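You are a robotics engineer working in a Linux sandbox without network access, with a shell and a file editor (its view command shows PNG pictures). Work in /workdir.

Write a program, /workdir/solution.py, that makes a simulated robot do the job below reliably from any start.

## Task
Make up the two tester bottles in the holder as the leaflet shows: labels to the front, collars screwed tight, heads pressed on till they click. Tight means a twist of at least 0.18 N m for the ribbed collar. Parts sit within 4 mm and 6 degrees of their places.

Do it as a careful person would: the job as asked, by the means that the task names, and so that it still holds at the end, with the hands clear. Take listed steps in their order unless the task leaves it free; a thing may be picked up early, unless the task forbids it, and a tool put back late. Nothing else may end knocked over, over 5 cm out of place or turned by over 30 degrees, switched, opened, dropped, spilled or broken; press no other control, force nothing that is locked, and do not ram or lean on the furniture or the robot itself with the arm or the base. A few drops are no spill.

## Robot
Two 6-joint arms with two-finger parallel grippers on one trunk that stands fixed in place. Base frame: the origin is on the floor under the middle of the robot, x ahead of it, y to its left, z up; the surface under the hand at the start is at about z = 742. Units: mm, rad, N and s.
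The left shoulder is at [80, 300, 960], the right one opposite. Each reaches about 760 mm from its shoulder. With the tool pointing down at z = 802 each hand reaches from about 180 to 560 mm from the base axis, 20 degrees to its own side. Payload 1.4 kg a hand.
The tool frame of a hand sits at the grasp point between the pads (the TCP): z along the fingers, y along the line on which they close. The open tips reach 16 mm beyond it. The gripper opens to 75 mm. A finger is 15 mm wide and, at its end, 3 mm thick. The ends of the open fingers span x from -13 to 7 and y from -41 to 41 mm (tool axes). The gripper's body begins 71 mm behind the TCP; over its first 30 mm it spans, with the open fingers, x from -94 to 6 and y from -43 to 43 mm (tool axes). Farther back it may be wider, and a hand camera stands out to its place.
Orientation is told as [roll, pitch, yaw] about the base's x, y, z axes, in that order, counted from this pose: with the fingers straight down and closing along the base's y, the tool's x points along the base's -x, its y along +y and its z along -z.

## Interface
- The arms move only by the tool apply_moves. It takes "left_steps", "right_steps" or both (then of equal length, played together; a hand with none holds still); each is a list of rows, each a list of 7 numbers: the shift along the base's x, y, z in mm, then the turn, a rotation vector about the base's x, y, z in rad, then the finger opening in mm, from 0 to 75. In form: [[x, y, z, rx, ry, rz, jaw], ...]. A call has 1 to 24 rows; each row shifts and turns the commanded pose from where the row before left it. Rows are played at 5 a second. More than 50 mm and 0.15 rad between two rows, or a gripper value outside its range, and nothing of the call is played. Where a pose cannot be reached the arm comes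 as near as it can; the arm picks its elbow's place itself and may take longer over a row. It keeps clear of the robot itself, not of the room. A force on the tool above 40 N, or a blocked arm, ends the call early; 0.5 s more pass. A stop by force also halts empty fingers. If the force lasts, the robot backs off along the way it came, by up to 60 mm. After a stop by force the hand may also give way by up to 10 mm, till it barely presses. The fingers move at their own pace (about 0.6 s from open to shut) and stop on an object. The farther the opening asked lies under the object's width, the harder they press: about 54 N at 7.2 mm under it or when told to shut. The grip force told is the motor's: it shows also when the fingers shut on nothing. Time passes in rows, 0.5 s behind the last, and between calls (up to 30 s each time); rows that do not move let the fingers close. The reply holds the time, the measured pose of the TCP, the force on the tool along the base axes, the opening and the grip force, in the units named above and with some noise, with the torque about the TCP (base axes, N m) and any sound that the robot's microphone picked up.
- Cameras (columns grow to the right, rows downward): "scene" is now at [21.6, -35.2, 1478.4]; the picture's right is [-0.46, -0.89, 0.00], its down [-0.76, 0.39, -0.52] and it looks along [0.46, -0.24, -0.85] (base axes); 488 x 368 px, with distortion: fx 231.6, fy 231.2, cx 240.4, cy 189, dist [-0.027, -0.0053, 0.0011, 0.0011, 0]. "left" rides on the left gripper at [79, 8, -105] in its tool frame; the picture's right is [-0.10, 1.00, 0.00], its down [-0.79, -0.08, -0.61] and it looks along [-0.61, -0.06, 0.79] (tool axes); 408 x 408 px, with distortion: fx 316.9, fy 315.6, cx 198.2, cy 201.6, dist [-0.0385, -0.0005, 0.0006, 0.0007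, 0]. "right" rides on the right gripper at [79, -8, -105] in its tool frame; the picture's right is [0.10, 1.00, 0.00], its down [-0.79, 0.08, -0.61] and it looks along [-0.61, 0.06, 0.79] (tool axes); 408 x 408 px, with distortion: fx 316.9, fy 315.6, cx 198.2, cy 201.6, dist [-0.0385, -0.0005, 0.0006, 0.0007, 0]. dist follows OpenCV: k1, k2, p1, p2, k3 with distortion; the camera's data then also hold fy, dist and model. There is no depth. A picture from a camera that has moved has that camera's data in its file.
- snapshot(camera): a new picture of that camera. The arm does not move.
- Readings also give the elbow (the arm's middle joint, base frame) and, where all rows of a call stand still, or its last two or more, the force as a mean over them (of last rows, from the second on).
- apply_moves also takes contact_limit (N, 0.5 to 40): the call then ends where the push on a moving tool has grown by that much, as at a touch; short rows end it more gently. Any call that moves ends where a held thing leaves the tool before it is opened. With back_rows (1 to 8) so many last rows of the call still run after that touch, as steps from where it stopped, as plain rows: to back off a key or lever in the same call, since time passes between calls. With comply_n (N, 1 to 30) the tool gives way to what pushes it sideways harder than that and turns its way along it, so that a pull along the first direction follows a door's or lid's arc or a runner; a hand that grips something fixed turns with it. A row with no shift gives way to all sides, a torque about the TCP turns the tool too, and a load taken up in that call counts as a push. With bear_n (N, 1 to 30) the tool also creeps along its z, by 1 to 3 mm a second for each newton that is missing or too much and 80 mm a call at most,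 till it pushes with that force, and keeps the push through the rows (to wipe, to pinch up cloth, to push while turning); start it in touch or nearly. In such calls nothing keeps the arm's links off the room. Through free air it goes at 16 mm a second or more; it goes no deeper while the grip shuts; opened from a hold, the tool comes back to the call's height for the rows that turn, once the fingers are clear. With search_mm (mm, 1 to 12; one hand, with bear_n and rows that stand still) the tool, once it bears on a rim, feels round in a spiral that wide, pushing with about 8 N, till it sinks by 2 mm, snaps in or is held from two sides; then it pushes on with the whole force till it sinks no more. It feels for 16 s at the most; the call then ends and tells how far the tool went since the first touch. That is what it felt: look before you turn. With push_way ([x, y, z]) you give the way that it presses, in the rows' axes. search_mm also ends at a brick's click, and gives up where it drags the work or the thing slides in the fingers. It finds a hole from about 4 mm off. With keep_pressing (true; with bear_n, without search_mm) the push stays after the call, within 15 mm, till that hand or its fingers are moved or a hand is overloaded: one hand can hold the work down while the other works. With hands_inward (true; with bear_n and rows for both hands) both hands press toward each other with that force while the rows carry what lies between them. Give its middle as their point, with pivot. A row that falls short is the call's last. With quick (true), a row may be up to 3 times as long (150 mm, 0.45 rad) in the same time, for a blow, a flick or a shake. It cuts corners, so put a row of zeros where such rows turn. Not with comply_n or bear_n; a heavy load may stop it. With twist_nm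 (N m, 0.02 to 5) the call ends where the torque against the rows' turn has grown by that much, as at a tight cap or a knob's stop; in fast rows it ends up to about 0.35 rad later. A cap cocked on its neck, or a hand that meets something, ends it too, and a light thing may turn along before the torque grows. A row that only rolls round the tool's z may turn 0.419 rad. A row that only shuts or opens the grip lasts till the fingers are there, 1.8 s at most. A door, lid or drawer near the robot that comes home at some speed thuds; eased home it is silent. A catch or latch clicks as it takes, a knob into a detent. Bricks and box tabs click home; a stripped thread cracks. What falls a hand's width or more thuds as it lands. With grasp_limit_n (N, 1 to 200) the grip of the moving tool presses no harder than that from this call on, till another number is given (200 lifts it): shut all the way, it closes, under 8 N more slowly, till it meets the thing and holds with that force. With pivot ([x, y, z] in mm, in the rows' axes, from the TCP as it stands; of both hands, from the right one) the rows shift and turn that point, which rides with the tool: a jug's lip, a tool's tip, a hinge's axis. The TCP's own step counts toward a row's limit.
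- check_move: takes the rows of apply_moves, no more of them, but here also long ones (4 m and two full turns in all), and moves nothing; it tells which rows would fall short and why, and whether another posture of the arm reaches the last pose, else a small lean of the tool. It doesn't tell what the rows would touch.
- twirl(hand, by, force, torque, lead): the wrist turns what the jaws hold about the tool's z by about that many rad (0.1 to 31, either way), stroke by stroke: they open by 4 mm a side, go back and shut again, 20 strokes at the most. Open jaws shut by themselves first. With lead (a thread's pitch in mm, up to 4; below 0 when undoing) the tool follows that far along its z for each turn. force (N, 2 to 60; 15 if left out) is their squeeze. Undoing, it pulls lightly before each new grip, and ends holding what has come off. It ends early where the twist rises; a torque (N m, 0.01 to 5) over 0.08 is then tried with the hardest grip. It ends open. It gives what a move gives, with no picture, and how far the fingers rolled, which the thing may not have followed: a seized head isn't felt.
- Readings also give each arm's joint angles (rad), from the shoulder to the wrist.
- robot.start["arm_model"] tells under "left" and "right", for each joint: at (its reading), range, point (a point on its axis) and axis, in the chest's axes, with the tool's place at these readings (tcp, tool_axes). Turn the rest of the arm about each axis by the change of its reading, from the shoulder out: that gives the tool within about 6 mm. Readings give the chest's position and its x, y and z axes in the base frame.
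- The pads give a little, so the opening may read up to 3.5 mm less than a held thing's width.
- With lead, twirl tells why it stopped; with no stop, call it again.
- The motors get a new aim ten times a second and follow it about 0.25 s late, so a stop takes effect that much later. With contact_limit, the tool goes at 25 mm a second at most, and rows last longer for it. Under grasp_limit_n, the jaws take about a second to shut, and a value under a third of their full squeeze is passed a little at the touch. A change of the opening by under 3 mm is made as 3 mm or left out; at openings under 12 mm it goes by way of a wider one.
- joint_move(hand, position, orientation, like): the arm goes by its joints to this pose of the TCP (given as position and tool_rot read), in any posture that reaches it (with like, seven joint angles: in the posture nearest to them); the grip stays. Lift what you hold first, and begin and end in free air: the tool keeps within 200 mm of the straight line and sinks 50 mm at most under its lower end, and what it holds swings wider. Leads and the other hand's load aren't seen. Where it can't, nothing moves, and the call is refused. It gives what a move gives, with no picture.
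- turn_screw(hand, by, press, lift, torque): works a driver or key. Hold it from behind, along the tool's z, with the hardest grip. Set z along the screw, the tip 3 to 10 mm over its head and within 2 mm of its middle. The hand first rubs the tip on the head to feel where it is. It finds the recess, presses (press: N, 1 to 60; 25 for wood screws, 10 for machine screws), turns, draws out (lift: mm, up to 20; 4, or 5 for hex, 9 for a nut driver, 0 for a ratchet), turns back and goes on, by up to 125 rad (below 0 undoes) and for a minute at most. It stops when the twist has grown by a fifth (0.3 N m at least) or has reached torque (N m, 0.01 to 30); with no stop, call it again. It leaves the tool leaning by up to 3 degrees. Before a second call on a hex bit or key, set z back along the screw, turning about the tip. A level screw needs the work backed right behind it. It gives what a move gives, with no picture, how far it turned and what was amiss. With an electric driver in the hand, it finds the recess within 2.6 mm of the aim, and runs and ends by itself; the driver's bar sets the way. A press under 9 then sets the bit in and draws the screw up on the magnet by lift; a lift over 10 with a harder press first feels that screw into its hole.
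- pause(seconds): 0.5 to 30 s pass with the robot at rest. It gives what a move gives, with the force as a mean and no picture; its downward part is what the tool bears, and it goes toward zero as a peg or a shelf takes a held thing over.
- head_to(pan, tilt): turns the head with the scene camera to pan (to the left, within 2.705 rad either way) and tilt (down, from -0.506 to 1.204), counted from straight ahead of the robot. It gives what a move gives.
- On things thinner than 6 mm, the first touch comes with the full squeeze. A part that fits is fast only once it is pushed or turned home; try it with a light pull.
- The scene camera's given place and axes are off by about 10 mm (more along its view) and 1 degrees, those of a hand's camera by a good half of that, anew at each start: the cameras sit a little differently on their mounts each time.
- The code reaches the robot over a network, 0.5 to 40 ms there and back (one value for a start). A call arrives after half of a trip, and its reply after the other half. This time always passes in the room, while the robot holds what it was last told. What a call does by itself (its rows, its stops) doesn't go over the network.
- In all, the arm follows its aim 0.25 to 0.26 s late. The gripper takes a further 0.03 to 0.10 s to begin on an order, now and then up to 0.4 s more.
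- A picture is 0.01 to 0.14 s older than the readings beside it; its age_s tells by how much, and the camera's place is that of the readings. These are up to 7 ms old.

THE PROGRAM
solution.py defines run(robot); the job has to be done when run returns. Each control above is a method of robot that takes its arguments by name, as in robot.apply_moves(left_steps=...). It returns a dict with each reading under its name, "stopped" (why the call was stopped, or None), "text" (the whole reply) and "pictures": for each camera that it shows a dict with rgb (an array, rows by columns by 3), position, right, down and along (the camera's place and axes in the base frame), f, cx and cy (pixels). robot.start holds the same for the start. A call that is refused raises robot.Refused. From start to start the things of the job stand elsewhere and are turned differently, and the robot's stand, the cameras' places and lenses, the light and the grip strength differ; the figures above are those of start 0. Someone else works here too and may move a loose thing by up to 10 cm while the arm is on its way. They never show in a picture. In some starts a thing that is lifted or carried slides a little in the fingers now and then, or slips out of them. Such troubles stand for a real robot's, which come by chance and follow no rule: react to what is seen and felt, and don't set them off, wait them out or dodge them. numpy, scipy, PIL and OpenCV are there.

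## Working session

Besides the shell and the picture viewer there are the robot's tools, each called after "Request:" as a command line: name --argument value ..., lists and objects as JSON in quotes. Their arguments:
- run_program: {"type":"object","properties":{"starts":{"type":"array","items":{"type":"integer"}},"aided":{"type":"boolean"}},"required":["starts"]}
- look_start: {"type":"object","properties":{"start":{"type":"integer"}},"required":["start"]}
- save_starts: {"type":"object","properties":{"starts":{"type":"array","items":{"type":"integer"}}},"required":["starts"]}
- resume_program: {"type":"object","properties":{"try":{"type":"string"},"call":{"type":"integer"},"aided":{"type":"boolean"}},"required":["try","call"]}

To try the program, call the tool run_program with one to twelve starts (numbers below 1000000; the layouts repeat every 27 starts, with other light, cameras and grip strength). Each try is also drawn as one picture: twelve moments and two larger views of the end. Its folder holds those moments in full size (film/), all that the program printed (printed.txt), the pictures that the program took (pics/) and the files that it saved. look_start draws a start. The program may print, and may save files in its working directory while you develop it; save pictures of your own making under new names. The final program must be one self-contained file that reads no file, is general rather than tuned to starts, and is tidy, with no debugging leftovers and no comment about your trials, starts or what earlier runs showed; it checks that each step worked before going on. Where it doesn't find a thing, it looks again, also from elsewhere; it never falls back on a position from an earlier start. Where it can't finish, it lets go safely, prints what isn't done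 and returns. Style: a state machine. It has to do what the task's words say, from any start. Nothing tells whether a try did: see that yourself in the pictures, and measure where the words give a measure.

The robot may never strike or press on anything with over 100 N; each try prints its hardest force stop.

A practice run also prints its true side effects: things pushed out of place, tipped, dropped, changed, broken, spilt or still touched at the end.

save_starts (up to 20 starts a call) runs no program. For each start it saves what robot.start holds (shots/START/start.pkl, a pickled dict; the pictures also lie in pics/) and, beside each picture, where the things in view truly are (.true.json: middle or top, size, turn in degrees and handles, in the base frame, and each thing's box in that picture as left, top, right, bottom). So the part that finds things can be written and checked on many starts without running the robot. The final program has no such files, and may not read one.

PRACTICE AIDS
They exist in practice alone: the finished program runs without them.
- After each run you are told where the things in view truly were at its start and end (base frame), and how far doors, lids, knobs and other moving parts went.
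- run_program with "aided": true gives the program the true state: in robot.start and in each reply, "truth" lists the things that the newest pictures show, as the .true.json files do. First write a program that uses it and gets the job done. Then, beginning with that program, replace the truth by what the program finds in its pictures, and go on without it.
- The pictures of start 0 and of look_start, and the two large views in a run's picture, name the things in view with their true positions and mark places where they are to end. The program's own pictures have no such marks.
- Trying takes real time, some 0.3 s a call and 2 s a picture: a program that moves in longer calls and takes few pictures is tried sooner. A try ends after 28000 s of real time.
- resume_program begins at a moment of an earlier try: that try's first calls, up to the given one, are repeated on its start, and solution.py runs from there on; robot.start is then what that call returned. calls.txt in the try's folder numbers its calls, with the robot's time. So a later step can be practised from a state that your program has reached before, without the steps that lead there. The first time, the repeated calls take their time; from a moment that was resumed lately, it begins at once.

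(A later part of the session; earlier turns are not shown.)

```bash
cd /workdir && cat src/g_hands.py src/h_eyes.py
```

```text
# --------------------------------------------------------------------------------------- moving

class Hand:
    """Moves one arm and its fingers. Poses are the tool's true ones, as far as the world knows them."""
    ROWS = 24
    PARKED = 50 * DEG
    GIVE_PER_NM = 1 / np.array([80, 80, 80, 10, 10, 10]) + Arm.SAG_PER_NM

    def __init__(self, robot, planner, arm):
        self.robot, self.planner, self.world, self.arm = robot, planner, planner.world, arm
        self.aim, self.opening, self.reply = arm.read_pose, WIDE_OPEN, robot.start

    @property
    def load(self):
        return next((thing for thing in self.world.things if thing.hand is self.arm), None)

    def play(self, aims, **options):
        """Leads the commanded pose through some aims, a row for each."""
        poses = np.array([self.aim, *aims])
        steps = step_between(poses[:-1], poses[1:])
        rows = np.column_stack([steps[:, 3:], steps[:, :3], [self.opening] * len(steps)]).tolist()
        for first in range(0, len(rows), self.ROWS):
            self.reply = self.robot.apply_moves(**{self.arm.name + "_steps": rows[first:first + self.ROWS]}, **options)
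            for arm in self.world.arms.values():
                arm.take_readings(self.reply)
            if self.reply["stopped"] or "short" in self.reply["text"]:
                self.aim = self.arm.read_pose
                raise Trouble(f"the {self.arm.name} arm {self.reply['stopped'] or 'fell short'}")
        self.aim = poses[-1]

    def lag(self):
        """How far the tool stands from its aim: under 3 mm in free air, more where it touches something."""
        return np.linalg.norm(origin(self.aim) - origin(self.arm.read_pose))

    def bearing(self):
        """The force with which the tool presses down."""
        return self.reply[self.arm.name + "_contact_force"][2]

    def follow(self, joints, stride, **options):
        """Moves along a close row of joint readings, by up to stride mm a row and gentler at both ends."""
        joints = np.vstack([joints_for(self.arm.side, self.aim), joints])
        if joint_room(joints).min() < min(0, joint_room(joints[0])):
            raise Trouble(f"the {self.arm.name} arm is at the end of its reach")
        poses = link_frames(self.arm.side, joints)[-1]
        pieces = step_between(poses[:-1], poses[1:])
        lengths = np.maximum(np.linalg.norm(pieces[:, 3:], axis=1), 330 * np.linalg.norm(pieces[:, :3], axis=1))
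        covered = np.concatenate([[0], np.cumsum(lengths)])
        pace = np.ones(int(covered[-1] / stride) + 2)
        pace[[0, -1]] = 0.5
        marks = np.cumsum(pace) / pace.sum() * covered[-1]
        self.play(link_frames(self.arm.side, np.column_stack([np.interp(marks, covered, joint) for joint in joints.T]))[-1], **options)
        if self.lag() < 3:
            self.aim = stepped(self.aim, 0.3 * step_between(self.aim, self.arm.read_pose))

    def move(self, tool, stride=12):
        """Moves straight to a pose."""
        start = self.arm.frames(joints_for(self.arm.side, self.aim))[-1]
        self.follow(self.arm.solve(stepped(start, np.linspace(0, 1, 30)[1:, None] * step_between(start, tool))), stride)

    def withdraw(self, tool=None):
        """Backs off, or moves straight to a pose, with the tool turned as much as the arm's reach needs."""
        turns = np.array(sorted(itertools.product(range(-15, 16, 5), repeat=3), key=np.linalg.norm)) * DEG
        ends = stepped(backed_off(self.arm.pose) if tool is None else tool, np.hstack([turns, 0 * turns]))
        self.move(ends[np.argmax(joint_room(self.arm.solve(ends)) > 0.02)])

    def settle(self, tool, within):
        """Moves to a pose and works off what the joints' friction leaves over; it stays higher if it bears on something."""
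        for _ in range(4):
            self.move(tool, 8)
            if self.bearing() > 7:
                tool = shift(1.5 * Z) @ tool
            elif np.linalg.norm((origin(tool) - origin(self.arm.pose)) * [1, 1, 0.5]) < within:
                break

    def twist(self, tools, stride, torque):
        """Turns what is gripped along a row of poses; tells whether the twist rose to the torque."""
        try:
            self.follow(self.arm.solve(tools[1:]), stride, twist_nm=torque)
        except Trouble:
            if "torque" not in (self.reply["stopped"] or ""):
                raise
            return True
        return False

    def press(self, tool, newtons):
        """Presses straight down through a pose, harder and harder up to a force; tells whether it clicked.
        The aim leads by what each soft joint gives, so that the tool does not swerve."""
        arm = self.arm
        for push in np.arange(1.0, 30, 1.5):
            sunk = np.clip(origin(tool)[2] - origin(arm.pose)[2], -10, 20)
            torques = push * np.concatenate([np.cross(Z, origin(arm.pose)), -Z]) @ arm.joint_twists() / 1000
            self.follow([arm.solve(shift(-sunk * Z) @ tool) + self.GIVE_PER_NM * torques], 10)
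            if any(sound in str(self.reply.get("heard")) for sound in ("snap", "click")):
                return True
            if self.bearing() > newtons:
                break
        return False

    def margin(self):
        """The room to keep on a free way, given how well the hand's place among the things is known."""
        return 15 + 3 * np.linalg.norm(self.world.doubt(self.world.holder, self.arm, self.arm.pose)[3:])

    def sweep(self, waypoints, stride=40):
        """Moves through free air by the joints, after which the tool stands at its aim."""
        self.follow(np.vstack([np.linspace(a, b, 40)[1:] for a, b in zip(waypoints, waypoints[1:])]), stride)
        lag = self.lag()
        if lag > 3:
            self.aim = self.arm.read_pose
        return lag

    def travel(self, tool):
        """Goes to a pose on a free way."""
        for _ in range(2):
            if self.sweep(self.planner.route(self.arm, self.arm.solve(tool), self.margin()), 28 if self.load else 40) < 6:
                return
        raise Trouble(f"the {self.arm.name} arm is held up")

    def rest_pose(self, azimuth):
        return self.arm.foot @ turn(Z, azimuth) @ shift((270, 0, 80)) @ leaning(0, 15 * DEG)

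    def swing(self, outward=PARKED):
        """Draws the hand up and in, then swings it round: safe before anything is known of the bench."""
        side = self.arm.side
        poses = np.array([self.rest_pose(-side * self.arm.joints[0]), self.rest_pose(side * outward)])
        self.sweep([self.arm.joints, *joints_for(side, poses)])

    def park(self):
        home = self.rest_pose(self.arm.side * self.PARKED)
        if np.linalg.norm(origin(home) - origin(self.arm.pose)) > 60:
            self.travel(home)

    def keep_still(self):
        self.play([self.aim] * 2)

    def open(self, opening):
        if self.opening != opening:
            self.opening = opening
            self.keep_still()

    def shut(self, force):
        self.opening = 0.0
        self.play([self.aim] * 3, grasp_limit_n=force)

# -------------------------------------------------------------------------------------- looking

class Eyes:
    """Takes pictures, keeps the world up to date with them, and searches for what is missing."""

    def __init__(self, robot, planner, hands):
        self.robot, self.planner, self.world, self.hands = robot, planner, planner.world, hands
        self.picture = None

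    def snapshot(self, camera):
        self.picture = Picture(camera, self.robot.snapshot(camera=camera)["pictures"][camera])
        return self.world.attend(self.picture)

    def look(self, camera):
        """Updates all known things from a new picture and tells how each matched."""
        known = [thing for thing in self.world.things if thing.known and thing is not self.world.table]
        matches = collections.defaultdict(Match, self.world.observe(self.snapshot(camera), known))
        for bottle in self.world.bottles:
            if matches[bottle].share > 0.4 and self.label_is_behind(bottle):
                self.world.put(bottle, bottle.pose @ turn(Z, np.pi), spread(0, 0), beside=bottle, hand=bottle.hand)
        return matches

    def label_is_behind(self, bottle):
        """Whether the latest picture shows a bottle's label on the side that is taken for its back."""
        picture, camera = self.picture, self.world.camera_pose(self.picture)
        facing = unit(carry(inverse(bottle.pose), origin(camera)) - 80 * Z)[0]
        patch = carry(bottle.pose, [(19.5 * np.sign(facing), y, z) for y in (-10, 0, 10) for z in range(60, 111, 5)])
        sight, pixels = patch - origin(camera), picture.project(carry(inverse(camera), patch))
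        depth = cast(self.world.in_sight(picture.camera, [bottle]), origin(camera), unit(sight), shrink=-4)[0]
        shown = picture.shows(pixels) & (depth > np.linalg.norm(sight, axis=1))
        if abs(facing) < 0.3 or shown.sum() < 9:
            return False
        dye = sample(picture.tone, pixels[shown, None])[:, 0, 1] / PAINT_TONE[bottle.shape.paint, 1]
        return np.mean(dye > 0.55 if facing < 0 else np.abs(dye) < 0.3) > 0.8

    def track(self, thing, camera, slack, frame):
        """Looks at a thing that may have shifted by the slack; tells how it matched."""
        world = self.world
        match = self.look(camera)[thing]
        if match.due >= 10 and match.share < 0.78:
            memory = world.remember()
            world.loosen(thing, slack, frame)
            shifted = world.observe(self.picture, [thing])[thing]
            if shifted.good and shifted.share > match.share + 0.08 and shifted.due > 0.7 * match.due:
                return shifted
            world.recall(memory)
        return match

    def glance(self, camera):
        """Looks, and searches anew for whatever stands loose and does not match any more."""
        matches = self.look(camera)
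        for thing, match in matches.items():
            if match.due >= 40 and match.share < 0.5 and self.world.stands_loose(thing):
                self.find(thing, origin(thing.pose), 140)
        return matches

    def heading_holds(self, thing):
        """Tries a thing at all headings in the latest picture, and turns it if clearly more of its edges show at another."""
        world, trials = self.world, []
        before, front = world.remember(), thing.pose[:3, 0]
        for angle in range(0, 360, 20):
            world.put(thing, thing.pose @ turn(Z, angle * DEG), spread((0, 0, 8), (1, 1, 0)), thing, thing.hand)
            match = world.observe(self.picture, [thing])[thing]
            holds = angle_between(thing.pose[:3, 0], front) < 12 * DEG
            trials.append((match.due * (match.share - 0.5) + 5 * holds, holds, world.remember()))
            world.recall(before)
        _, holds, memory = max(trials, key=lambda trial: trial[0])
        world.recall(before if holds else memory)
        return holds

    def confirm(self, thing, at, frame, beside):
        """Tries whether the latest picture shows a thing at about this pose, and enters it there if so."""
        memory = self.world.remember()
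        self.world.put(thing, at, spread((3, 3, 10), (2, 2, 4)), beside, frame=frame)
        match = self.world.observe(self.picture, [thing])[thing]
        if match.due < 30 or match.share < 0.65:
            self.world.recall(memory)
        return thing.known

    def find(self, thing, near, radius):
        """Looks for a thing in the latest picture."""
        return Finder(self.world, [self.picture], thing, near, radius).find()

    def hints(self, thing, near, radius):
        """Where a thing seems to be in the latest picture."""
        return Finder(self.world, [self.picture], thing, near, radius).hints()

    def examine(self, arm, thing, spot):
        """Looks for a thing at a spot from three sides, which tells how it lies."""
        azimuth = arm.bearing(spot) + self.world.random.normal(0, 0.15)
        pictures = [self.picture for aside, dip in ((-45, 35), (45, 35), (0, 60))
                    if self.go_and_look(arm, spot + 10 * Z, azimuth + aside * DEG, 250, dip * DEG)]
        return bool(pictures) and Finder(self.world, pictures, thing, spot, 120).find()

    def go_and_look(self, arm, points, azimuth=None, distance=280, dip=45 * DEG, behind=()):
        """Brings a hand's camera to see some points; gives the matches, none if there is no such view."""
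        hand, points = self.hands[arm], np.atleast_2d(points)
        azimuth = arm.bearing(points.mean(0)) if azimuth is None else azimuth
        tool = self.planner.viewpoint(arm, points, azimuth, distance, hand.margin() + 10, dip, behind)
        if tool is None:
            return collections.defaultdict(Match)
        hand.travel(tool)
        hand.open(WIDE_OPEN)
        return self.look(arm.name)

    def set_camera(self, arm):
        """Finds how a hand's camera sits on its mount from the outline of the fingers."""
        for opening in (35, WIDE_OPEN):
            self.hands[arm].open(opening)
            self.world.observe(self.snapshot(arm.name), [arm])
```

```bash
cd /workdir && grep -n -E '^!!|^==' runs/037_start76/log.txt | tail -40 | cut -c1-150; tail -15 runs/037_start76/log.txt | cut -c1-250; tail -5 runs/037_start76/printed.txt | cut -c1-300
```

```text
264:== PICK step1 pink bottle call185 cpu106
265:== RAKE step1 pink bottle call185 cpu136
277:== LOCATE step1 pink bottle call196 cpu177
289:== PICK step1 pink bottle call205 cpu189
290:== RAKE step1 pink bottle call205 cpu247
304:== LOCATE step1 pink bottle call217 cpu284
317:== PICK step1 pink bottle call226 cpu296
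330:!! Trouble the fingers missed it
331:== RECOVER step1 pink bottle call238 cpu324
339:== CHOOSE step1 pink bottle call243 cpu324
341:== PICK step1 pink bottle call244 cpu324
352:!! Trouble the fingers missed it
353:== RECOVER step1 pink bottle call254 cpu352
360:== CHOOSE step1 pink bottle call259 cpu352
362:== PICK step1 pink bottle call260 cpu353
371:!! Trouble the fingers missed it
372:== RECOVER step1 pink bottle call268 cpu383
379:== CHOOSE step1 pink bottle call273 cpu383
381:== PICK step1 pink bottle call274 cpu383
392:!! Trouble the fingers missed it
393:== RECOVER step1 pink bottle call284 cpu412
399:== CHOOSE step1 pink bottle call289 cpu413
401:== PICK step1 pink bottle call290 cpu413
410:!! Trouble the fingers missed it
411:== RECOVER step1 pink bottle call298 cpu445
418:== CHOOSE step1 pink bottle call303 cpu446
420:== PICK step1 pink bottle call304 cpu446
429:!! Trouble the fingers missed it
430:== RECOVER step1 pink bottle call312 cpu477
436:== CHOOSE step1 pink bottle call317 cpu478
438:== PICK step1 pink bottle call318 cpu478
451:!! Trouble the fingers missed it
452:== RECOVER step1 pink bottle call328 cpu508
458:== CHOOSE step1 pink bottle call333 cpu508
460:== PICK step1 pink bottle call334 cpu509
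461:== RAKE step1 pink bottle call334 cpu563
475:== LOCATE step1 pink bottle call345 cpu602
490:== PICK step1 pink bottle call356 cpu615
499:!! Trouble the fingers missed it
500:== FINISH step1 pink bottle call364 cpu645
  p128 r ho34:57 bobo9:74 piri6:55
  find pibo True [313.5 -18.1 785.4] h-56 t90 ([249.0, -68.0, 775.0], 33.0, 90)
== PICK step1 pink bottle call356 cpu615
   c357 t903 r n2 d[0. 0. 0.] r[0. 0. 0.] j39  -> [ 209.5 -130.2  889.2] F[ 0.9 -0.2  0.7] M[0.02, -0.01, 0.03] g41.0/0.0  
   c358 t905 r n5 d[-12.2  27.5 -62. ] r[-10.2  10.7 -21.3] j39  -> [ 197.4 -103.6  827.3] F[-2.3 -2.3  0.7] M[0.05, 0.02, 0.08] g41.0/0.2  
  p129 r ho3:48 pibo268:69 T[-1.3  5.7 10. ]/90 T[-1.1  6.7 10.2]
   c360 t906 r n4 d[ -3.8  -1.6 -27.9] r[ 0.   0.  -0.6] j39  -> [ 193.7 -105.4  800.2] F[1.5 0.1 0.5] M[0.0, 0.02, -0.01] g41.0/0.1  
  p130 r pibo258:60 T[-1.4  5.7 10.2]/90 T[-1.1  6.7 10.2]
   c362 t908 r n4 d[ -3.2  -1.4 -17.5] r[-0.   0.1  0. ] j39  -> [ 191.1 -106.   782.4] F[-1.  -1.4  1.1] M[-0.04, -0.02, 0.02] g41.0/0.1  
  p131 r pibo247:64 T[-1.7  5.9 10.4]/90 T[-1.1  6.7 10.2]
   c364 t909 r n3 d[0. 0. 0.] r[0. 0. 0.] j0 {'grasp_limit_n': 25} -> [ 190.9 -105.   782.5] F[-0.3 -0.5  1.1] M[0.02, 0.02, -0.02] g33.8/21.5  
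!! Trouble the fingers missed it
== FINISH step1 pink bottle call364 cpu645
   c365 t913 r n16 d[  46.  -406.2  248. ] r[ -5.4 -25.5 -83.8] j0  -> [ 237.1 -512.4 1028.6] F[ 1.9 -2.1  0.1] M[0.07, 0.0, 0.01] g33.8/21.6  
end calls365 pics131 cpu645
pink bottle for the holder: the fingers missed it
pink bottle for the holder: the fingers missed it
pink bottle for the holder: the fingers missed it
pink bottle for the holder: the fingers missed it
Not done: pink bottle for the holder; green ring for the green bottle; pink ring for the pink bottle; pump for the green bottle; pump for the pink bottle; collar for the green bottle; collar for the pink bottle; head for the green bottle; head for the pink bottle
```

```bash
cd /workdir && cat dev/z_dev.py && sed -n 317,352p runs/037_start76/log.txt | cut -c1-220
```

```text
# ---- development harness
import pickle, os, time, io, traceback, sys
np.set_printoptions(suppress=True, linewidth=220, precision=1)
_G = globals()
_L = dict(calls=0, pics=0, job=None, f=None, truth={}, clock=0)
def log(*a):
    print(*a, file=_L['f'], flush=True)
def _short(t):
    w = _L['job'].world
    n = ''.join(x[:2] for x in t.name.split())
    for g in (w.pumps, w.collars, w.heads):
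        if t in g: n += str(g.index(t))
    return n
def _statics():
    d = {k: v for k, v in _G.items() if isinstance(v, (Shape, Hold, type)) and not k.startswith('_')}
    d.update({f'State.{s.name}': s for s in State})
    return d
def _dump(job, path):
    ids = {id(v): k for k, v in _statics().items()}; ids[id(job.robot)] = 'robot'
    class P(pickle.Pickler):
        def persistent_id(self, o):
            return 'none' if isinstance(o, Picture) else ids.get(id(o))
    with open(path, 'wb') as f: P(f).dump(job)
def _load(path, robot):
    d = _statics(); d['robot'] = robot; d['none'] = None
    class U(pickle.Unpickler):
        def persistent_load(self, k): return _G[k + 'S'][0] if k.endswith('_HOLD') else d[k]
    job = U(open(path, 'rb')).load(); w = job.world
    if not hasattr(w, 'floor_heights'): w.floor_heights = {w.holder: PLATE_TOP, w.bottle_board: BOARD_TOP, w.pump_board: BOARD_TOP}
    job.planner.arms = list(w.arms.values())
    if not hasattr(job, 'fallback'): job.fallback = State.CHOOSE
    for i, s in enumerate(job.steps): s.holds = (BOTTLE_HOLDS, RING_HOLDS, PUMP_HOLDS, COLLAR_HOLDS, HEAD_HOLDS)[i // 2]
    return job
class _Robot:
    def __init__(s, r): s._r = r; s.start = r.start; s.Refused = r.Refused
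    def __getattr__(s, n):
        def call(**kw):
            _L['calls'] += 1
            r = getattr(s._r, n)(**kw)
            if n == 'snapshot':
                _L['pics'] += 1; _L['truth'] = r.get('truth') or []
                job = _L['job']; d = dict(r['pictures'][kw['camera']]); d['rgb'] = cv2.imencode('.png', np.asarray(d['rgb']))[1]
                pickle.dump((kw['camera'], d, _L['truth']), open(f"st/p{_L['pics']:03d}.pkl", 'wb')); _dump(job, f"st/p{_L['pics']:03d}.job")
            elif n == 'apply_moves':
                h = 'left' if 'left_steps' in kw else 'right'; R = np.array(kw[h + '_steps'])
                o = {k: v for k, v in kw.items() if not k.endswith('steps')}
                extra = {k: v for k, v in r.items() if not k.startswith(('left_', 'right_', 'left joints', 'right joints', 'chest', 'head', 'text', 'pictures', 'clock', 'truth', 'stop'))}
                log(f"   c{_L['calls']} t{r['clock']:.0f} {h[0]} n{len(R)} d{R[:, :3].sum(0)} r{R[:, 3:6].sum(0) / DEG} j{R[-1, 6]:.0f} {o or ''} -> {np.array(r[h + '_position'])} F{np.array(r[h + '_contact_force'])} M{r[h + '_moment']} g{r[h + '_finger_gap']}/{r[h + '_finger_force']} {(r['stopped'] or '')[:70]} {extra or ''}{_yaw(r)}")
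            elif n != 'head_to':
                log(f"   c{_L['calls']} {n} {kw}", {k: v for k, v in r.items() if not k.startswith(('chest', 'head', 'text', 'pictures', 'truth')) and not any(x in k for x in ('elbow', 'joint', 'rot'))})
            return r
        return call
_NM = {'holder': 'bottle holder', 'green ring': 'green neck ring', 'pink ring': 'pink neck ring', 'collar': 'ribbed collar', 'head': 'pump head'}
def _true(t):
    c = carry(t.pose, t.shape.middle)
    T = [x for x in _L['truth'] if x['name'] == _NM.get(t.name, t.name)]
    return min(T, key=lambda x: np.linalg.norm(c - x['centre'])) if T else None
def _yaw(r):
    job = _L['job']
    if job.state is not State.TIGHTEN or not r.get('truth'): return ''
    _L['truth'] = r['truth']; a, b = _true(job.step.part), _true(job.step.base)
    return f" Y{(b['yaw'] - a['yaw']) % 360:.0f}" if a and b else ''
def _rel(job):
    st = job.step
    if not st or not st.part.known: return ''
    p = st.part; o = ''
    r = to_twist(inverse(st.goal) @ p.pose)
    if np.linalg.norm(r[3:5]) < 30: o += f" seat{r[3:]} ax{z_axis(inverse(st.goal) @ p.pose)[:2] / DEG}" + ('' if p.shape.round else f" yaw{r[2] / DEG:.1f}") + f" btilt{tilt(st.base.pose) / DEG:.1f}"
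    if p.hand: o += f" inhand{carry(p.local, st.hold.height * Z)} a{z_axis(p.local)[:2] / DEG}"
    for t in (p, st.base):
        x = _true(t)
        if x: o += f" T{carry(t.pose, t.shape.middle) - x['centre']}" + (f"/{x.get('tilt')}" if x.get('tilt') else '')
    return o
def _wrap(cls, name, after):
    f = getattr(cls, name)
    def g(self, *a, **k):
        r = f(self, *a, **k); after(self, r, *a, **k); return r
    setattr(cls, name, g)
def _after_obs(w, m, pic, subjects, seek=True, **k):
    if seek and _L['f'] and sys._getframe(2).f_code.co_name not in ('try_out', 'heading_holds', '<listcomp>'): log(f"  p{_L['pics']} {pic.camera[0]} " + ' '.join(f"{_short(k)}{v.due}:{v.share * 100:.0f}" for k, v in m.items() if v.due) + _rel(_L['job']))
_wrap(World, 'observe', _after_obs)
_wrap(Finder, 'hints', lambda s, r: _L['f'] and log('  hints', *r, (lambda x: x and (x['centre'], x.get('yaw'), x.get('tilt')))(_true(s.thing)) or ''))
_wrap(Finder, 'find', lambda s, r: _L['f'] and (t := s.thing) and log(f"  find {_short(t)} {r} {origin(t.pose)} h{heading(t.pose) / DEG:.0f} t{tilt(t.pose) / DEG:.0f}", (lambda x: x and (x['centre'], x.get('yaw'), x.get('tilt')))(_true(t)) or ''))
_adv = Job.advance
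class _Stop(BaseException): pass
def _advance(job):
    i = next((i for i, s in enumerate(job.steps) if s is job.step), -1)
    log(f"== {job.state.name} step{i} {job.step.part.name if job.step else ''} call{_L['calls']} cpu{time.process_time():.0f}")
    _dump(job, f"st/c{_L['calls']}_{job.state.name}.job")
    if STOP and STOP(job, i): raise _Stop
    _adv(job)
Job.advance = _advance
Trouble.__init__ = lambda s, *a: (Exception.__init__(s, *a), _L['f'] and 'torque grew' not in a[0] and log('!! Trouble', a[0][:110]), None)[2]
def run(robot):
    os.makedirs('st', exist_ok=True); _L['f'] = open('log.txt', 'w'); robot = _Robot(robot)
    if RESUME:
        job = _load(RESUME, robot); _L['calls'] = int(os.path.basename(RESUME)[1:].split('_')[0])
    else: job = Job(robot)
    _L['job'] = job
    try:
        if EXPERIMENT: EXPERIMENT(job)
        else: job.run()
    except _Stop: pass
    except Exception: log(traceback.format_exc()); print(traceback.format_exc()[-400:])
    log(f"end calls{_L['calls']} pics{_L['pics']} cpu{time.process_time():.0f}")
STOP = RESUME = EXPERIMENT = None
_wrap(Hand, 'play', lambda h, r, *a, **k: _L['f'] and h.lag() > 2 and log('      lag', origin(h.aim) - origin(h.arm.read_pose), (joints_for(h.arm.side, h.aim) - h.arm.joints) * 1000))
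== PICK step1 pink bottle call226 cpu296
   c227 t487 r n15 d[  21.9 -402.1  140.6] r[ -2.4 -13.5 -93.8] j75  -> [ 236.4 -511.8 1031.6] F[-1.9  2.  -1.8] M[-0.13, 0.0, 0.02] g74.5/0.1  
   c228 t492 l n20 d[ -24.5 -600.4 -200.5] r[-22.5  19.2 -22.4] j0  -> [217.2 -98.1 833.2] F[0.  0.4 1.7] M[0.03, 0.02, -0.08] g0.0/16.5  
   c229 t493 l n2 d[0. 0. 0.] r[0. 0. 0.] j39  -> [217.1 -98.2 833.2] F[ 0.2 -0.1  0.9] M[0.04, 0.0, 0.0] g39.0/0.0  
  p93 l ho47:55 pibo252:78 T[-2.   5.4  9.8]/90 T[-1.   6.7  9.8]
   c231 t494 l n4 d[ -3.8  -3.4 -26.7] r[ 0.   0.1 -0. ] j39  -> [ 212.5 -100.8  807.5] F[0.1 0.8 1.6] M[-0.01, 0.03, -0.04] g39.0/0.0  
  p94 l ho26:38 pibo235:65 T[-2.2  5.2 10. ]/90 T[-1.   6.7  9.8]
   c233 t496 l n4 d[ -3.4  -2.2 -17.4] r[-0.   0.2 -0. ] j39  -> [ 209.7 -101.7  790.4] F[0.5 0.5 1.8] M[0.02, 0.01, 0.0] g39.0/0.1  
   c234 t496 l n2 d[-0.1 -0.2 -0.5] r[-0.  0. -0.] j39  -> [ 209.1 -101.9  789.6] F[-1.3  0.8  0.7] M[0.0, -0.02, -0.01] g39.0/0.1  
   c235 t497 l n2 d[ 0.  -0.2 -0.2] r[-0.  0. -0.] j39  -> [ 209.2 -101.7  788.9] F[-1.6  2.   0.9] M[0.0, 0.0, -0.02] g39.0/0.0  
   c236 t498 l n2 d[ 0.  -0.3  0. ] r[-0. -0.  0.] j39  -> [ 209.4 -102.1  788. ] F[-0.4  1.2  0.9] M[0.04, 0.0, 0.02] g39.0/0.0  
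  p95 l ho7:69 pibo225:67 T[-2.2  5.3 10.2]/90 T[-1.   6.7  9.8]
   c238 t500 l n3 d[0. 0. 0.] r[0. 0. 0.] j0 {'grasp_limit_n': 25} -> [ 209.4 -102.7  788.1] F[ 0.2  0.4 -0.6] M[0.0, 0.06, -0.01] g34.0/21.9  
!! Trouble the fingers missed it
== RECOVER step1 pink bottle call238 cpu324
   c239 t501 l n2 d[0. 0. 0.] r[0. 0. 0.] j0  -> [ 209.4 -102.7  788.1] F[-0.3  0.8  0.8] M[-0.01, -0.01, -0.03] g34.0/21.3  
   c240 t502 l n2 d[0. 0. 0.] r[0. 0. 0.] j46  -> [ 209.6 -102.6  788.1] F[0.8 0.1 0.5] M[-0.01, 0.0, 0.02] g46.0/0.1  
   c241 t503 l n5 d[ 7.2  4.8 43.4] r[-0.2 -0.   0.1] j46  -> [215.8 -98.6 829.8] F[ 0.4 -0.6 -1.5] M[-0.03, -0.01, -0.02] g46.0/0.1  
      lag [0.7 0.9 2.3] [-2.7 -6.   0.3  5.  -0.2 -4.3]
   c242 t504 r n2 d[0. 0. 0.] r[0. 0. 0.] j75  -> [ 236.4 -511.8 1031.6] F[ 0.4  0.7 -1.5] M[0.01, -0.03, -0.03] g74.5/0.0  
   c243 t509 l n20 d[ 24.5 601.  202.5] r[ 21.4 -21.6  21.7] j46  -> [ 240.8  501.5 1032.5] F[1.3 1.8 0.4] M[-0.02, -0.07, -0.04] g46.0/0.0  
      lag [-0.   1.6  1.4] [-1.8  1.5 -6.5  0.8  3.3 -0.7]
== CHOOSE step1 pink bottle call243 cpu324
  p96 s ho212:73 bobo87:89 pubo205:75 grbo64:75 pibo84:56 grri23:32 piri26:55 pu026:93 pu128:80 co023:79 co122:79 he019:98 he120:95 T[-1.   6.3 10. ]/90
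== PICK step1 pink bottle call244 cpu324
   c245 t537 l n2 d[0. 0. 0.] r[0. 0. 0.] j39  -> [ 239.9  501.9 1032.2] F[1.6 1.3 0.7] M[-0.05, -0.01, 0.0] g41.0/0.1  
   c246 t542 l n19 d[ -24.2 -599.6 -200.6] r[-17.8  26.4 -18.2] j39  -> [215.5 -96.8 833.5] F[0.3 0.1 0.8] M[0.05, 0.03, -0.05] g41.0/0.0  
  p97 l ho40:52 pibo252:77 T[-0.1  5.2  9.8]/90 T[-1.1  6.7  9.8]
   c248 t543 l n4 d[ -3.4  -3.3 -27.5] r[ 0.2  0.1 -0. ] j39  -> [212.7 -99.9 806.3] F[-1.8  2.3  0.6] M[0.03, 0.03, -0.03] g41.0/0.0  
  p98 l ho24:47 pibo235:66 T[-0.8  5.3  9.9]/90 T[-1.1  6.7  9.8]
   c250 t545 l n4 d[ -3.6  -2.4 -17.2] r[ 0.   0.1 -0. ] j39  -> [ 210.1 -102.5  789.6] F[-0.2  0.1  0.8] M[0.0, 0.03, 0.0] g41.0/0.0  
   c251 t546 l n2 d[-0.2 -0.  -0.3] r[ 0.  0. -0.] j39  -> [ 209.5 -101.6  789.1] F[1.4 0.2 1.1] M[-0.01, 0.02, -0.01] g41.0/0.0  
   c252 t547 l n2 d[-0.1 -0.3 -0.1] r[-0.  0.  0.] j39  -> [ 208.9 -102.6  789. ] F[-0.3  0.   0.4] M[0.01, 0.02, 0.01] g41.0/0.1  
  p99 l ho6:67 pibo227:73 T[-1.4  5.2  9.9]/90 T[-1.1  6.6  9.8]
   c254 t548 l n3 d[0. 0. 0.] r[0. 0. 0.] j0 {'grasp_limit_n': 25} -> [ 209.3 -102.6  788.8] F[-0.9  3.2  2. ] M[0.01, -0.03, -0.01] g33.8/22.3  
!! Trouble the fingers missed it
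```

```bash
cd /workdir && cat src/d_world.py
```

```text
# --------------------------------------------------------------------------------------- world

BENCH_FRONT, BENCH_MIDDLE = 170.0, 450 * X
COLOURS = ("green", "pink")


class Thing:
    """Something on the bench. Its pose counts from the hand that holds it, or else from the room."""

    def __init__(self, world, name, shape):
        self.world, self.name, self.shape = world, name, shape
        self.slot = world.allot(np.zeros(6))
        self.nominal, self.hand, self.known = np.eye(4), None, False

    @property
    def local(self):
        return self.nominal @ from_twist(self.world.state[self.slot])

    @property
    def pose(self):
        return self.hand.pose @ self.local if self.hand else self.local

    def bodies(self):
        return [(self.shape, self.pose)]

    def jacobian(self):
        result = self.hand.jacobian() if self.hand else np.zeros((6, len(self.world.state)))
        result[:, self.slot] = adjoint(self.pose)
        return result


class Arm:
    """An arm's readings and the errors that lie between them and its true pose."""
    PLAY = np.array([0.08, 0.08, 0.1, 0.14, 0.14, 0.2]) * DEG
    SAG_PER_NM = np.array([0, 0.02, 0.02, 0.33, 0.8, 0]) * DEG

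    def __init__(self, world, name, start):
        self.world, self.name, self.side = world, name, 1 if name == "left" else -1
        self.zeros = world.allot(np.array([1, 1, 1, 2.5, 2.5, 2.5]) * DEG)
        self.sag = world.allot(np.array([0, 0.05, 0.08, 0.3, 0.5, 0]) * DEG)
        self.play = world.allot(self.PLAY)
        self.footing = world.allot(spread((0.4, 0.8, 0.4), 8))
        self.mount = world.allot(spread(0.35, (4, 4, 7)))
        self.foot = shift(SHOULDER_AXIS * [1, self.side, 1])
        self.joints = None
        self.take_readings(start)
        self.read_mount = inverse(self.read_pose) @ Picture(name, start["pictures"][name]).read_pose

    def take_readings(self, reply):
        axes = Rotation.from_euler("xyz", reply[self.name + "_tool_rot"]).as_matrix()
        self.gap = reply[self.name + "_finger_gap"]
        self.move_to(pose(axes, reply[self.name + "_position"]) @ POINTING_DOWN)

    def move_to(self, read_pose):
        joints = joints_for(self.side, read_pose)
        if self.joints is not None:
            travel = np.abs(joints - self.joints)
            self.world.fade(self.play, self.PLAY, np.exp(-(travel + 0.3 * travel.max()) / 0.15 - 0.004))
        self.read_pose, self.joints = read_pose, joints

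    def joint_errors(self, joints):
        state = self.world.state
        return state[self.zeros] + state[self.play] + (self.SAG_PER_NM + state[self.sag]) * gravity_torques(self.side, joints)

    def stand(self):
        return self.foot @ from_twist(self.world.state[self.footing]) @ inverse(self.foot)

    def frames(self, joints):
        """True frames of the links and the tool at these joint readings."""
        stand = self.stand()
        return [stand @ frame for frame in link_frames(self.side, joints + self.joint_errors(joints))]

    def solve(self, tool):
        """Joint readings at which the tool truly has this pose."""
        joints = joints_for(self.side, inverse(self.stand()) @ tool)
        return joints - self.joint_errors(joints - self.world.state[self.zeros])

    @property
    def pose(self):
        return self.frames(self.joints)[-1]

    def bearing(self, point):
        x, y, _ = point - origin(self.foot)
        return np.arctan2(y, x)

    @property
    def camera_mount(self):
        return self.read_mount @ from_twist(self.world.state[self.mount])

    def bulk_at(self, joints, gap):
        _, *links, tool = self.frames(joints)
        fingers = [(shape, tool @ shift(side * gap / 2 * Y)) for side, shape in FINGERS.items()]
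        return [*fingers, (PALM, tool), (HAND_CAMERA, tool), *zip(LINKS, links)]

    def bulk(self):
        return self.bulk_at(self.joints, self.gap)

    def bodies(self):
        """The fingers, whose outline the arm's own camera is set by."""
        return self.bulk()[:2]

    def joint_twists(self):
        frames = self.frames(self.joints)
        axes = (-self.side * Z, Y, Y, Y, -self.side * X, -self.side * Z)
        return np.column_stack([adjoint(frame)[:, :3] @ axis for frame, axis in zip(frames[:5] + frames[4:5], axes)])

    def jacobian(self):
        by_joint = self.joint_twists()
        result = np.zeros((6, len(self.world.state)))
        result[:, self.zeros] = result[:, self.play] = by_joint
        result[:, self.sag] = by_joint * gravity_torques(self.side, self.joints)
        result[:, self.footing] = adjoint(self.foot)
        return result


@dataclass
class Match:
    """How many edge points of a thing were due in a picture, and what share of them was there."""
    due: int = 0
    share: float = 0.0

    @property
    def sure(self):
        return self.due >= 15 and self.share >= 0.66

    @property
    def good(self):
        return self.due >= 10 and self.share >= 0.55

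    @property
    def bad(self):
        return self.due >= 10 and self.share < 0.4


class World:
    """Kalman filter over the errors of arms and cameras and the poses of the things."""

    def __init__(self, start):
        self.state, self.covariance = np.zeros(0), np.zeros((0, 0))
        self.random = np.random.default_rng(0)
        self.arms = {name: Arm(self, name, start) for name in ("left", "right")}
        self.head_mount = self.allot(spread(0.9, (7, 7, 12)))
        self.things = []
        self.table = self.add("table", TABLE)
        self.holder = self.add("holder", HOLDER)
        self.bottle_board = self.add("bottle board", BOTTLE_BOARD)
        self.pump_board = self.add("pump board", PUMP_BOARD)
        self.floor_heights = {self.holder: PLATE_TOP, self.bottle_board: BOARD_TOP, self.pump_board: BOARD_TOP}
        self.bottles = [self.add(colour + " bottle", bottle_shape(colour)) for colour in COLOURS]
        self.rings = [self.add(colour + " ring", ring_shape(colour)) for colour in COLOURS]
        self.pumps, self.collars, self.heads = ([self.add(name, shape) for _ in COLOURS] for name, shape in
                                                (("pump", PUMP), ("collar", COLLAR), ("head", HEAD)))
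        self.put(self.table, shift(742 * Z), spread(0, (0, 0, 8)))

    def allot(self, deviations):
        first = len(self.state)
        self.state = np.pad(self.state, (0, len(deviations)))
        self.covariance = np.diag(np.concatenate([np.diag(self.covariance), deviations ** 2]))
        return slice(first, len(self.state))

    def add(self, name, shape):
        self.things.append(Thing(self, name, shape))
        return self.things[-1]

    def other(self, arm):
        return self.arms["right" if arm.side > 0 else "left"]

    def stack_on(self, base):
        """A base with the parts that stand in line with it."""
        return [thing for thing in self.things if thing.known and not thing.hand
                and np.linalg.norm((origin(thing.pose) - origin(base.pose))[:2]) < 15]

    def remember(self):
        return self.state.copy(), self.covariance.copy(), [(t.nominal, t.hand, t.known) for t in self.things]

    def recall(self, memory):
        self.state, self.covariance = memory[0].copy(), memory[1].copy()
        for thing, kept in zip(self.things, memory[2]):
            thing.nominal, thing.hand, thing.known = kept

    def fade(self, slot, deviations, kept):
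        self.state[slot] *= kept
        self.covariance[slot] *= kept[:, None]
        self.covariance[:, slot] *= kept
        self.covariance[slot, slot] += np.diag(deviations ** 2 * (1 - kept ** 2))

    def loosen(self, thing, deviations, frame=None):
        """Admits that a thing may have moved by so much, along and about the axes of a frame."""
        into = np.eye(6) if frame is None else adjoint(inverse(thing.pose) @ frame)
        self.covariance[thing.slot, thing.slot] += into * deviations ** 2 @ into.T

    def jostle(self, things, deviations, frame):
        """Admits that some things may have moved together."""
        into = np.zeros((len(self.state), 6))
        for thing in things:
            into[thing.slot] = adjoint(inverse(thing.pose) @ frame)
        self.covariance = self.covariance + into * deviations ** 2 @ into.T

    def put(self, thing, at, deviations, beside=None, hand=None, frame=None):
        """Takes a thing to be at a pose, known that well from another thing or arm, or from the room."""
        follows = beside.jacobian() if beside else np.zeros((6, len(self.state)))
        change = np.eye(len(self.state))
        change[thing.slot] = adjoint(inverse(at)) @ (follows - hand.jacobian() if hand else follows)
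        self.covariance = change @ self.covariance @ change.T
        self.state[thing.slot] = 0
        thing.nominal, thing.hand, thing.known = inverse(hand.pose) @ at if hand else at, hand, True
        self.loosen(thing, deviations, frame)

    def lose(self, thing, near=None):
        """Takes a thing to be missing; its pose only tells where to begin the search."""
        self.put(thing, thing.pose if near is None else near, spread(0, 0))
        thing.known = False

    def on_bench(self, spots):
        """Whether spots lie on the clear part of the bench, between the robot and the leaflet."""
        behind = (spots - origin(self.holder.pose)[:2]) @ self.holder.pose[:2, 0] * self.holder.known
        return (spots[..., 0] > BENCH_FRONT) & (behind < BACKDROP.corners[:, 0].min() - 20)

    @staticmethod
    def edge_of(fixture, points):
        """How far points lie outside a fixture's nearest side, and which way that side faces."""
        sides = fixture.shape.box[[0, 1, 3, 4]] @ inverse(fixture.pose)
        beyond = points @ sides[:, :3].T + sides[:, 3]
        return beyond.max(-1), sides[beyond.argmax(-1), :3]

    def riders(self, fixture):
        """The parts that stand on a fixture or hang in it."""
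        return [thing for thing in self.things if fixture.known and fixture in self.floor_heights and thing.known
                and len(thing.shape.balls) and not thing.hand and self.edge_of(fixture, origin(thing.pose))[0] < 0]

    def stands_loose(self, thing):
        """Whether a thing rests on the table or on a board, and not in a seat or a hand."""
        return not thing.hand and carry(thing.pose, thing.shape.corners)[:, 2].min() < origin(self.table.pose)[2] + BOARD_TOP + 2

    def is_sunk(self, thing):
        """Whether a thing's pose is impossible because it lies well inside a fixture."""
        centres, radii = carry(thing.pose, thing.shape.balls[:, :3]), thing.shape.balls[:, 3]
        return any(fixture.known and np.any(fixture.shape.distance(carry(inverse(fixture.pose), centres)) < radii - 6)
                   for fixture in self.floor_heights)

    def resting(self, shape, attitudes, spots, headings):
        """Poses of a shape that lies in these attitudes with its middle over these spots: on the table,
        on a fixture, or propped on a fixture's edge."""
        ground = np.column_stack([spots, np.full(len(spots), origin(self.table.pose)[2])])
        poses = shift(ground) @ turn(Z, headings) @ attitudes
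        radius = shape.corners[:, 1].max()
        for fixture, height in self.floor_heights.items():
            if fixture.known and len(shape.balls):
                beyond, outward = self.edge_of(fixture, ground)
                propped = (0 < beyond) & (beyond < radius) & (tilt(poses) < 0.1) & shape.round
                slope = propped * np.arctan(height / (0.9 * radius + np.abs(beyond)))
                rise = np.where(beyond <= 0, height, radius * np.sin(slope))
                poses = stepped(poses, np.hstack([np.cross(Z, outward) * slope[:, None], np.outer(rise, Z)]))
        return poses

    def set_down(self, thing, at, mm):
        """Takes a thing to rest about there; only upright and away from the fixtures' edges it is surely level."""
        length = np.ptp(thing.shape.corners, axis=0).max()
        propped = length < 60 and any(fixture.known and -7 < self.edge_of(fixture, origin(at))[0] < 25 for fixture in self.floor_heights)
        sway, rise = (min(10, 500 / length), 3) if propped or tilt(at) > 0.02 else (0.1, 0.15)
        self.put(thing, at, spread((sway, sway, 20), (mm, mm, rise)), self.table, frame=shift(carry(at, thing.shape.middle)))

    def relative(self, thing, other, frame):
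        return adjoint(inverse(frame)) @ (thing.jacobian() - other.jacobian())

    def doubt(self, thing, other, frame):
        """Standard deviations of a thing's pose against another, as a twist in a frame."""
        rows = self.relative(thing, other, frame)
        return np.sqrt(np.maximum(np.diag(rows @ self.covariance @ rows.T), 0))

    def tie(self, thing, other, at, deviations, frame=None):
        """Uses the knowledge that another thing keeps this one so near to a pose."""
        frame = at if frame is None else frame
        rows = self.relative(thing, other, frame)
        error = to_twist(inverse(frame) @ at @ inverse(thing.pose) @ frame)
        gain = self.covariance @ rows.T @ np.linalg.inv(rows @ self.covariance @ rows.T + np.diag(deviations ** 2))
        self.state = self.state + gain @ error
        self.covariance = self.covariance - gain @ rows @ self.covariance

    def attend(self, picture):
        """Takes an arm to stand as it did for a picture of its camera."""
        arm = self.arms.get(picture.camera)
        if arm:
            arm.move_to(picture.read_pose @ inverse(arm.read_mount))
        return picture

    def camera_pose(self, picture):
        if picture.camera in self.arms:
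            return self.arms[picture.camera].pose @ self.arms[picture.camera].camera_mount
        return picture.read_pose @ from_twist(self.state[self.head_mount])

    def camera_jacobian(self, picture):
        arm = self.arms.get(picture.camera)
        result = arm.jacobian() if arm else np.zeros((6, len(self.state)))
        result[:, arm.mount if arm else self.head_mount] = adjoint(self.camera_pose(picture))
        return result

    def scenery(self, without=()):
        bodies = [(thing.shape, thing.pose) for thing in self.things if thing.known and thing not in without]
        return bodies + [(BACKDROP, self.holder.pose)] * self.holder.known

    def in_sight(self, camera, without=()):
        """All bodies that may show in a camera's pictures."""
        return self.scenery(without) + [body for arm in self.arms.values() for body in arm.bulk()
                                        if arm.name != camera or body[0] is not HAND_CAMERA]

    def outline(self, picture, subjects):
        """The subjects' outline, the subject of each of its points, and how the state moves the points."""
        bodies = [(index, body) for index, subject in enumerate(subjects) for body in subject.bodies()]
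        outline = Outline(picture, self.camera_pose(picture), [body for _, body in bodies], self.in_sight(picture.camera),
                          [carry(arm.pose, (-15, 0, -18)) for arm in self.arms.values() if arm not in subjects])
        subject_of = np.array([index for index, _ in bodies])[outline.owner]
        camera = self.camera_jacobian(picture)
        motion = np.zeros((len(outline), 2, len(self.state)))
        for index, subject in enumerate(subjects):
            motion[subject_of == index] = outline.by_twist[subject_of == index] @ (subject.jacobian() - camera)
        return outline, subject_of, motion

    def seek(self, picture, subjects):
        """Moves the state, within its doubt, to where the subjects roughly match the picture."""
        outline, subject_of, motion = self.outline(picture, subjects)
        share = np.minimum(1, 90 / np.bincount(subject_of, minlength=1).clip(1))[subject_of]
        rows = np.flatnonzero(self.random.random(len(outline)) < share)
        if len(rows) < 8:
            return
        values, vectors = np.linalg.eigh(self.covariance)
        root = vectors * np.sqrt(np.maximum(values, 0))
        moves, sizes, ways = np.linalg.svd(motion[rows].reshape(2 * len(rows), -1) @ root, full_matrices=False)
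        moves, ways = (moves * sizes)[:, :12], ways[:12]
        pixels = np.percentile(np.abs(moves), 95, axis=0)
        if pixels[0] < 1:
            return
        trials = self.random.normal(size=(1200, 12)) * 1.3 * (pixels > 0.5)
        for _ in range(7):
            trials[0] = trials.mean(0)
            width = np.max(trials.std(0) * pixels)
            placed = outline.pixel[rows] + (trials @ moves.T).reshape(len(trials), -1, 2)
            scores = outline.rough_match(rows, placed, np.clip(width / 3, 0.8, 5)).sum(1) - 0.5 * np.sum(trials ** 2, 1)
            best = trials[np.argsort(-scores)[:16]]
            if width < 1:
                break
            scatter = 0.45 * best.std(0) + 0.15 * trials.std(0)
            trials = best[self.random.integers(16, size=400) ** 2 // 16] + self.random.normal(size=(400, 12)) * scatter
        self.state = self.state + root @ (best[:4].mean(0) @ ways)

    def refine(self, picture, subjects, prior, width):
        """One robust step of the iterated update. Gives the pictures's information and the matches."""
        outline, subject_of, motion = self.outline(picture, subjects)
        size = len(self.state)
        if not len(outline):
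            return np.zeros((size, size)), [Match() for _ in subjects]
        offsets, merits = outline.crossings(width)
        member = subject_of[:, None] == np.arange(len(subjects))
        swelling = member * outline.outward[:, None]
        rows = np.hstack([np.einsum("ni,nij->nj", outline.normal, motion), swelling])
        covariance = np.pad(self.covariance, (0, len(subjects)))
        covariance[size:, size:] = np.eye(len(subjects)) * 0.2 ** 2
        variance = (0.25 ** 2 + (0.15 * picture.focal[0] / outline.reach) ** 2) * (2 + member.sum(0) / 25)[subject_of]
        change = np.pad(self.state - prior, (0, len(subjects)))
        offsets = offsets + (rows @ change)[:, None]
        each = np.arange(len(outline))
        for tolerance in np.geomspace(width / 2, 0.6, 5):
            misses = offsets - (rows @ change)[:, None]
            slack = np.hypot(tolerance, 0.25 * picture.focal[0] / outline.reach)
            votes = merits / (1 + (misses / slack[:, None]) ** 2 / 2) ** 2
            pick = votes.argmax(1)
            weighted = rows.T * (votes[each, pick] / variance)
            information = weighted @ rows
            change = covariance @ np.linalg.solve(np.eye(len(change)) + information @ covariance,
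                                                  weighted @ offsets[each, pick])
        self.state = prior + change[:size]
        found = np.minimum(votes[each, pick] / 0.4, 1)
        own = information[size:, size:] + np.linalg.inv(covariance[size:, size:])
        information = information[:size, :size] - information[:size, size:] @ np.linalg.solve(own, information[size:, :size])
        return information, [Match(int(m.sum()), float(found[m].sum() / max(m.sum(), 1))) for m in member.T]

    def observe(self, picture, subjects, seek=True):
        """Updates the filter from a picture of things or own fingers, leaving out those that don't match."""
        prior, matches = self.state, {}
        while subjects:
            if seek:
                self.seek(picture, subjects)
            for width in (5, 3, 3) if seek else (7, 5, 3, 3):
                information, found = self.refine(picture, subjects, prior, width)
            matches.update(zip(subjects, found))
            doubtful = [s for s in subjects if matches[s].due and not matches[s].good]
            if not doubtful:
                updated = self.covariance @ np.linalg.inv(np.eye(len(prior)) + information @ self.covariance)
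                self.covariance = (updated + updated.T) / 2
                break
            self.state = prior
            subjects = [s for s in subjects if matches[s].good]
        return matches
```

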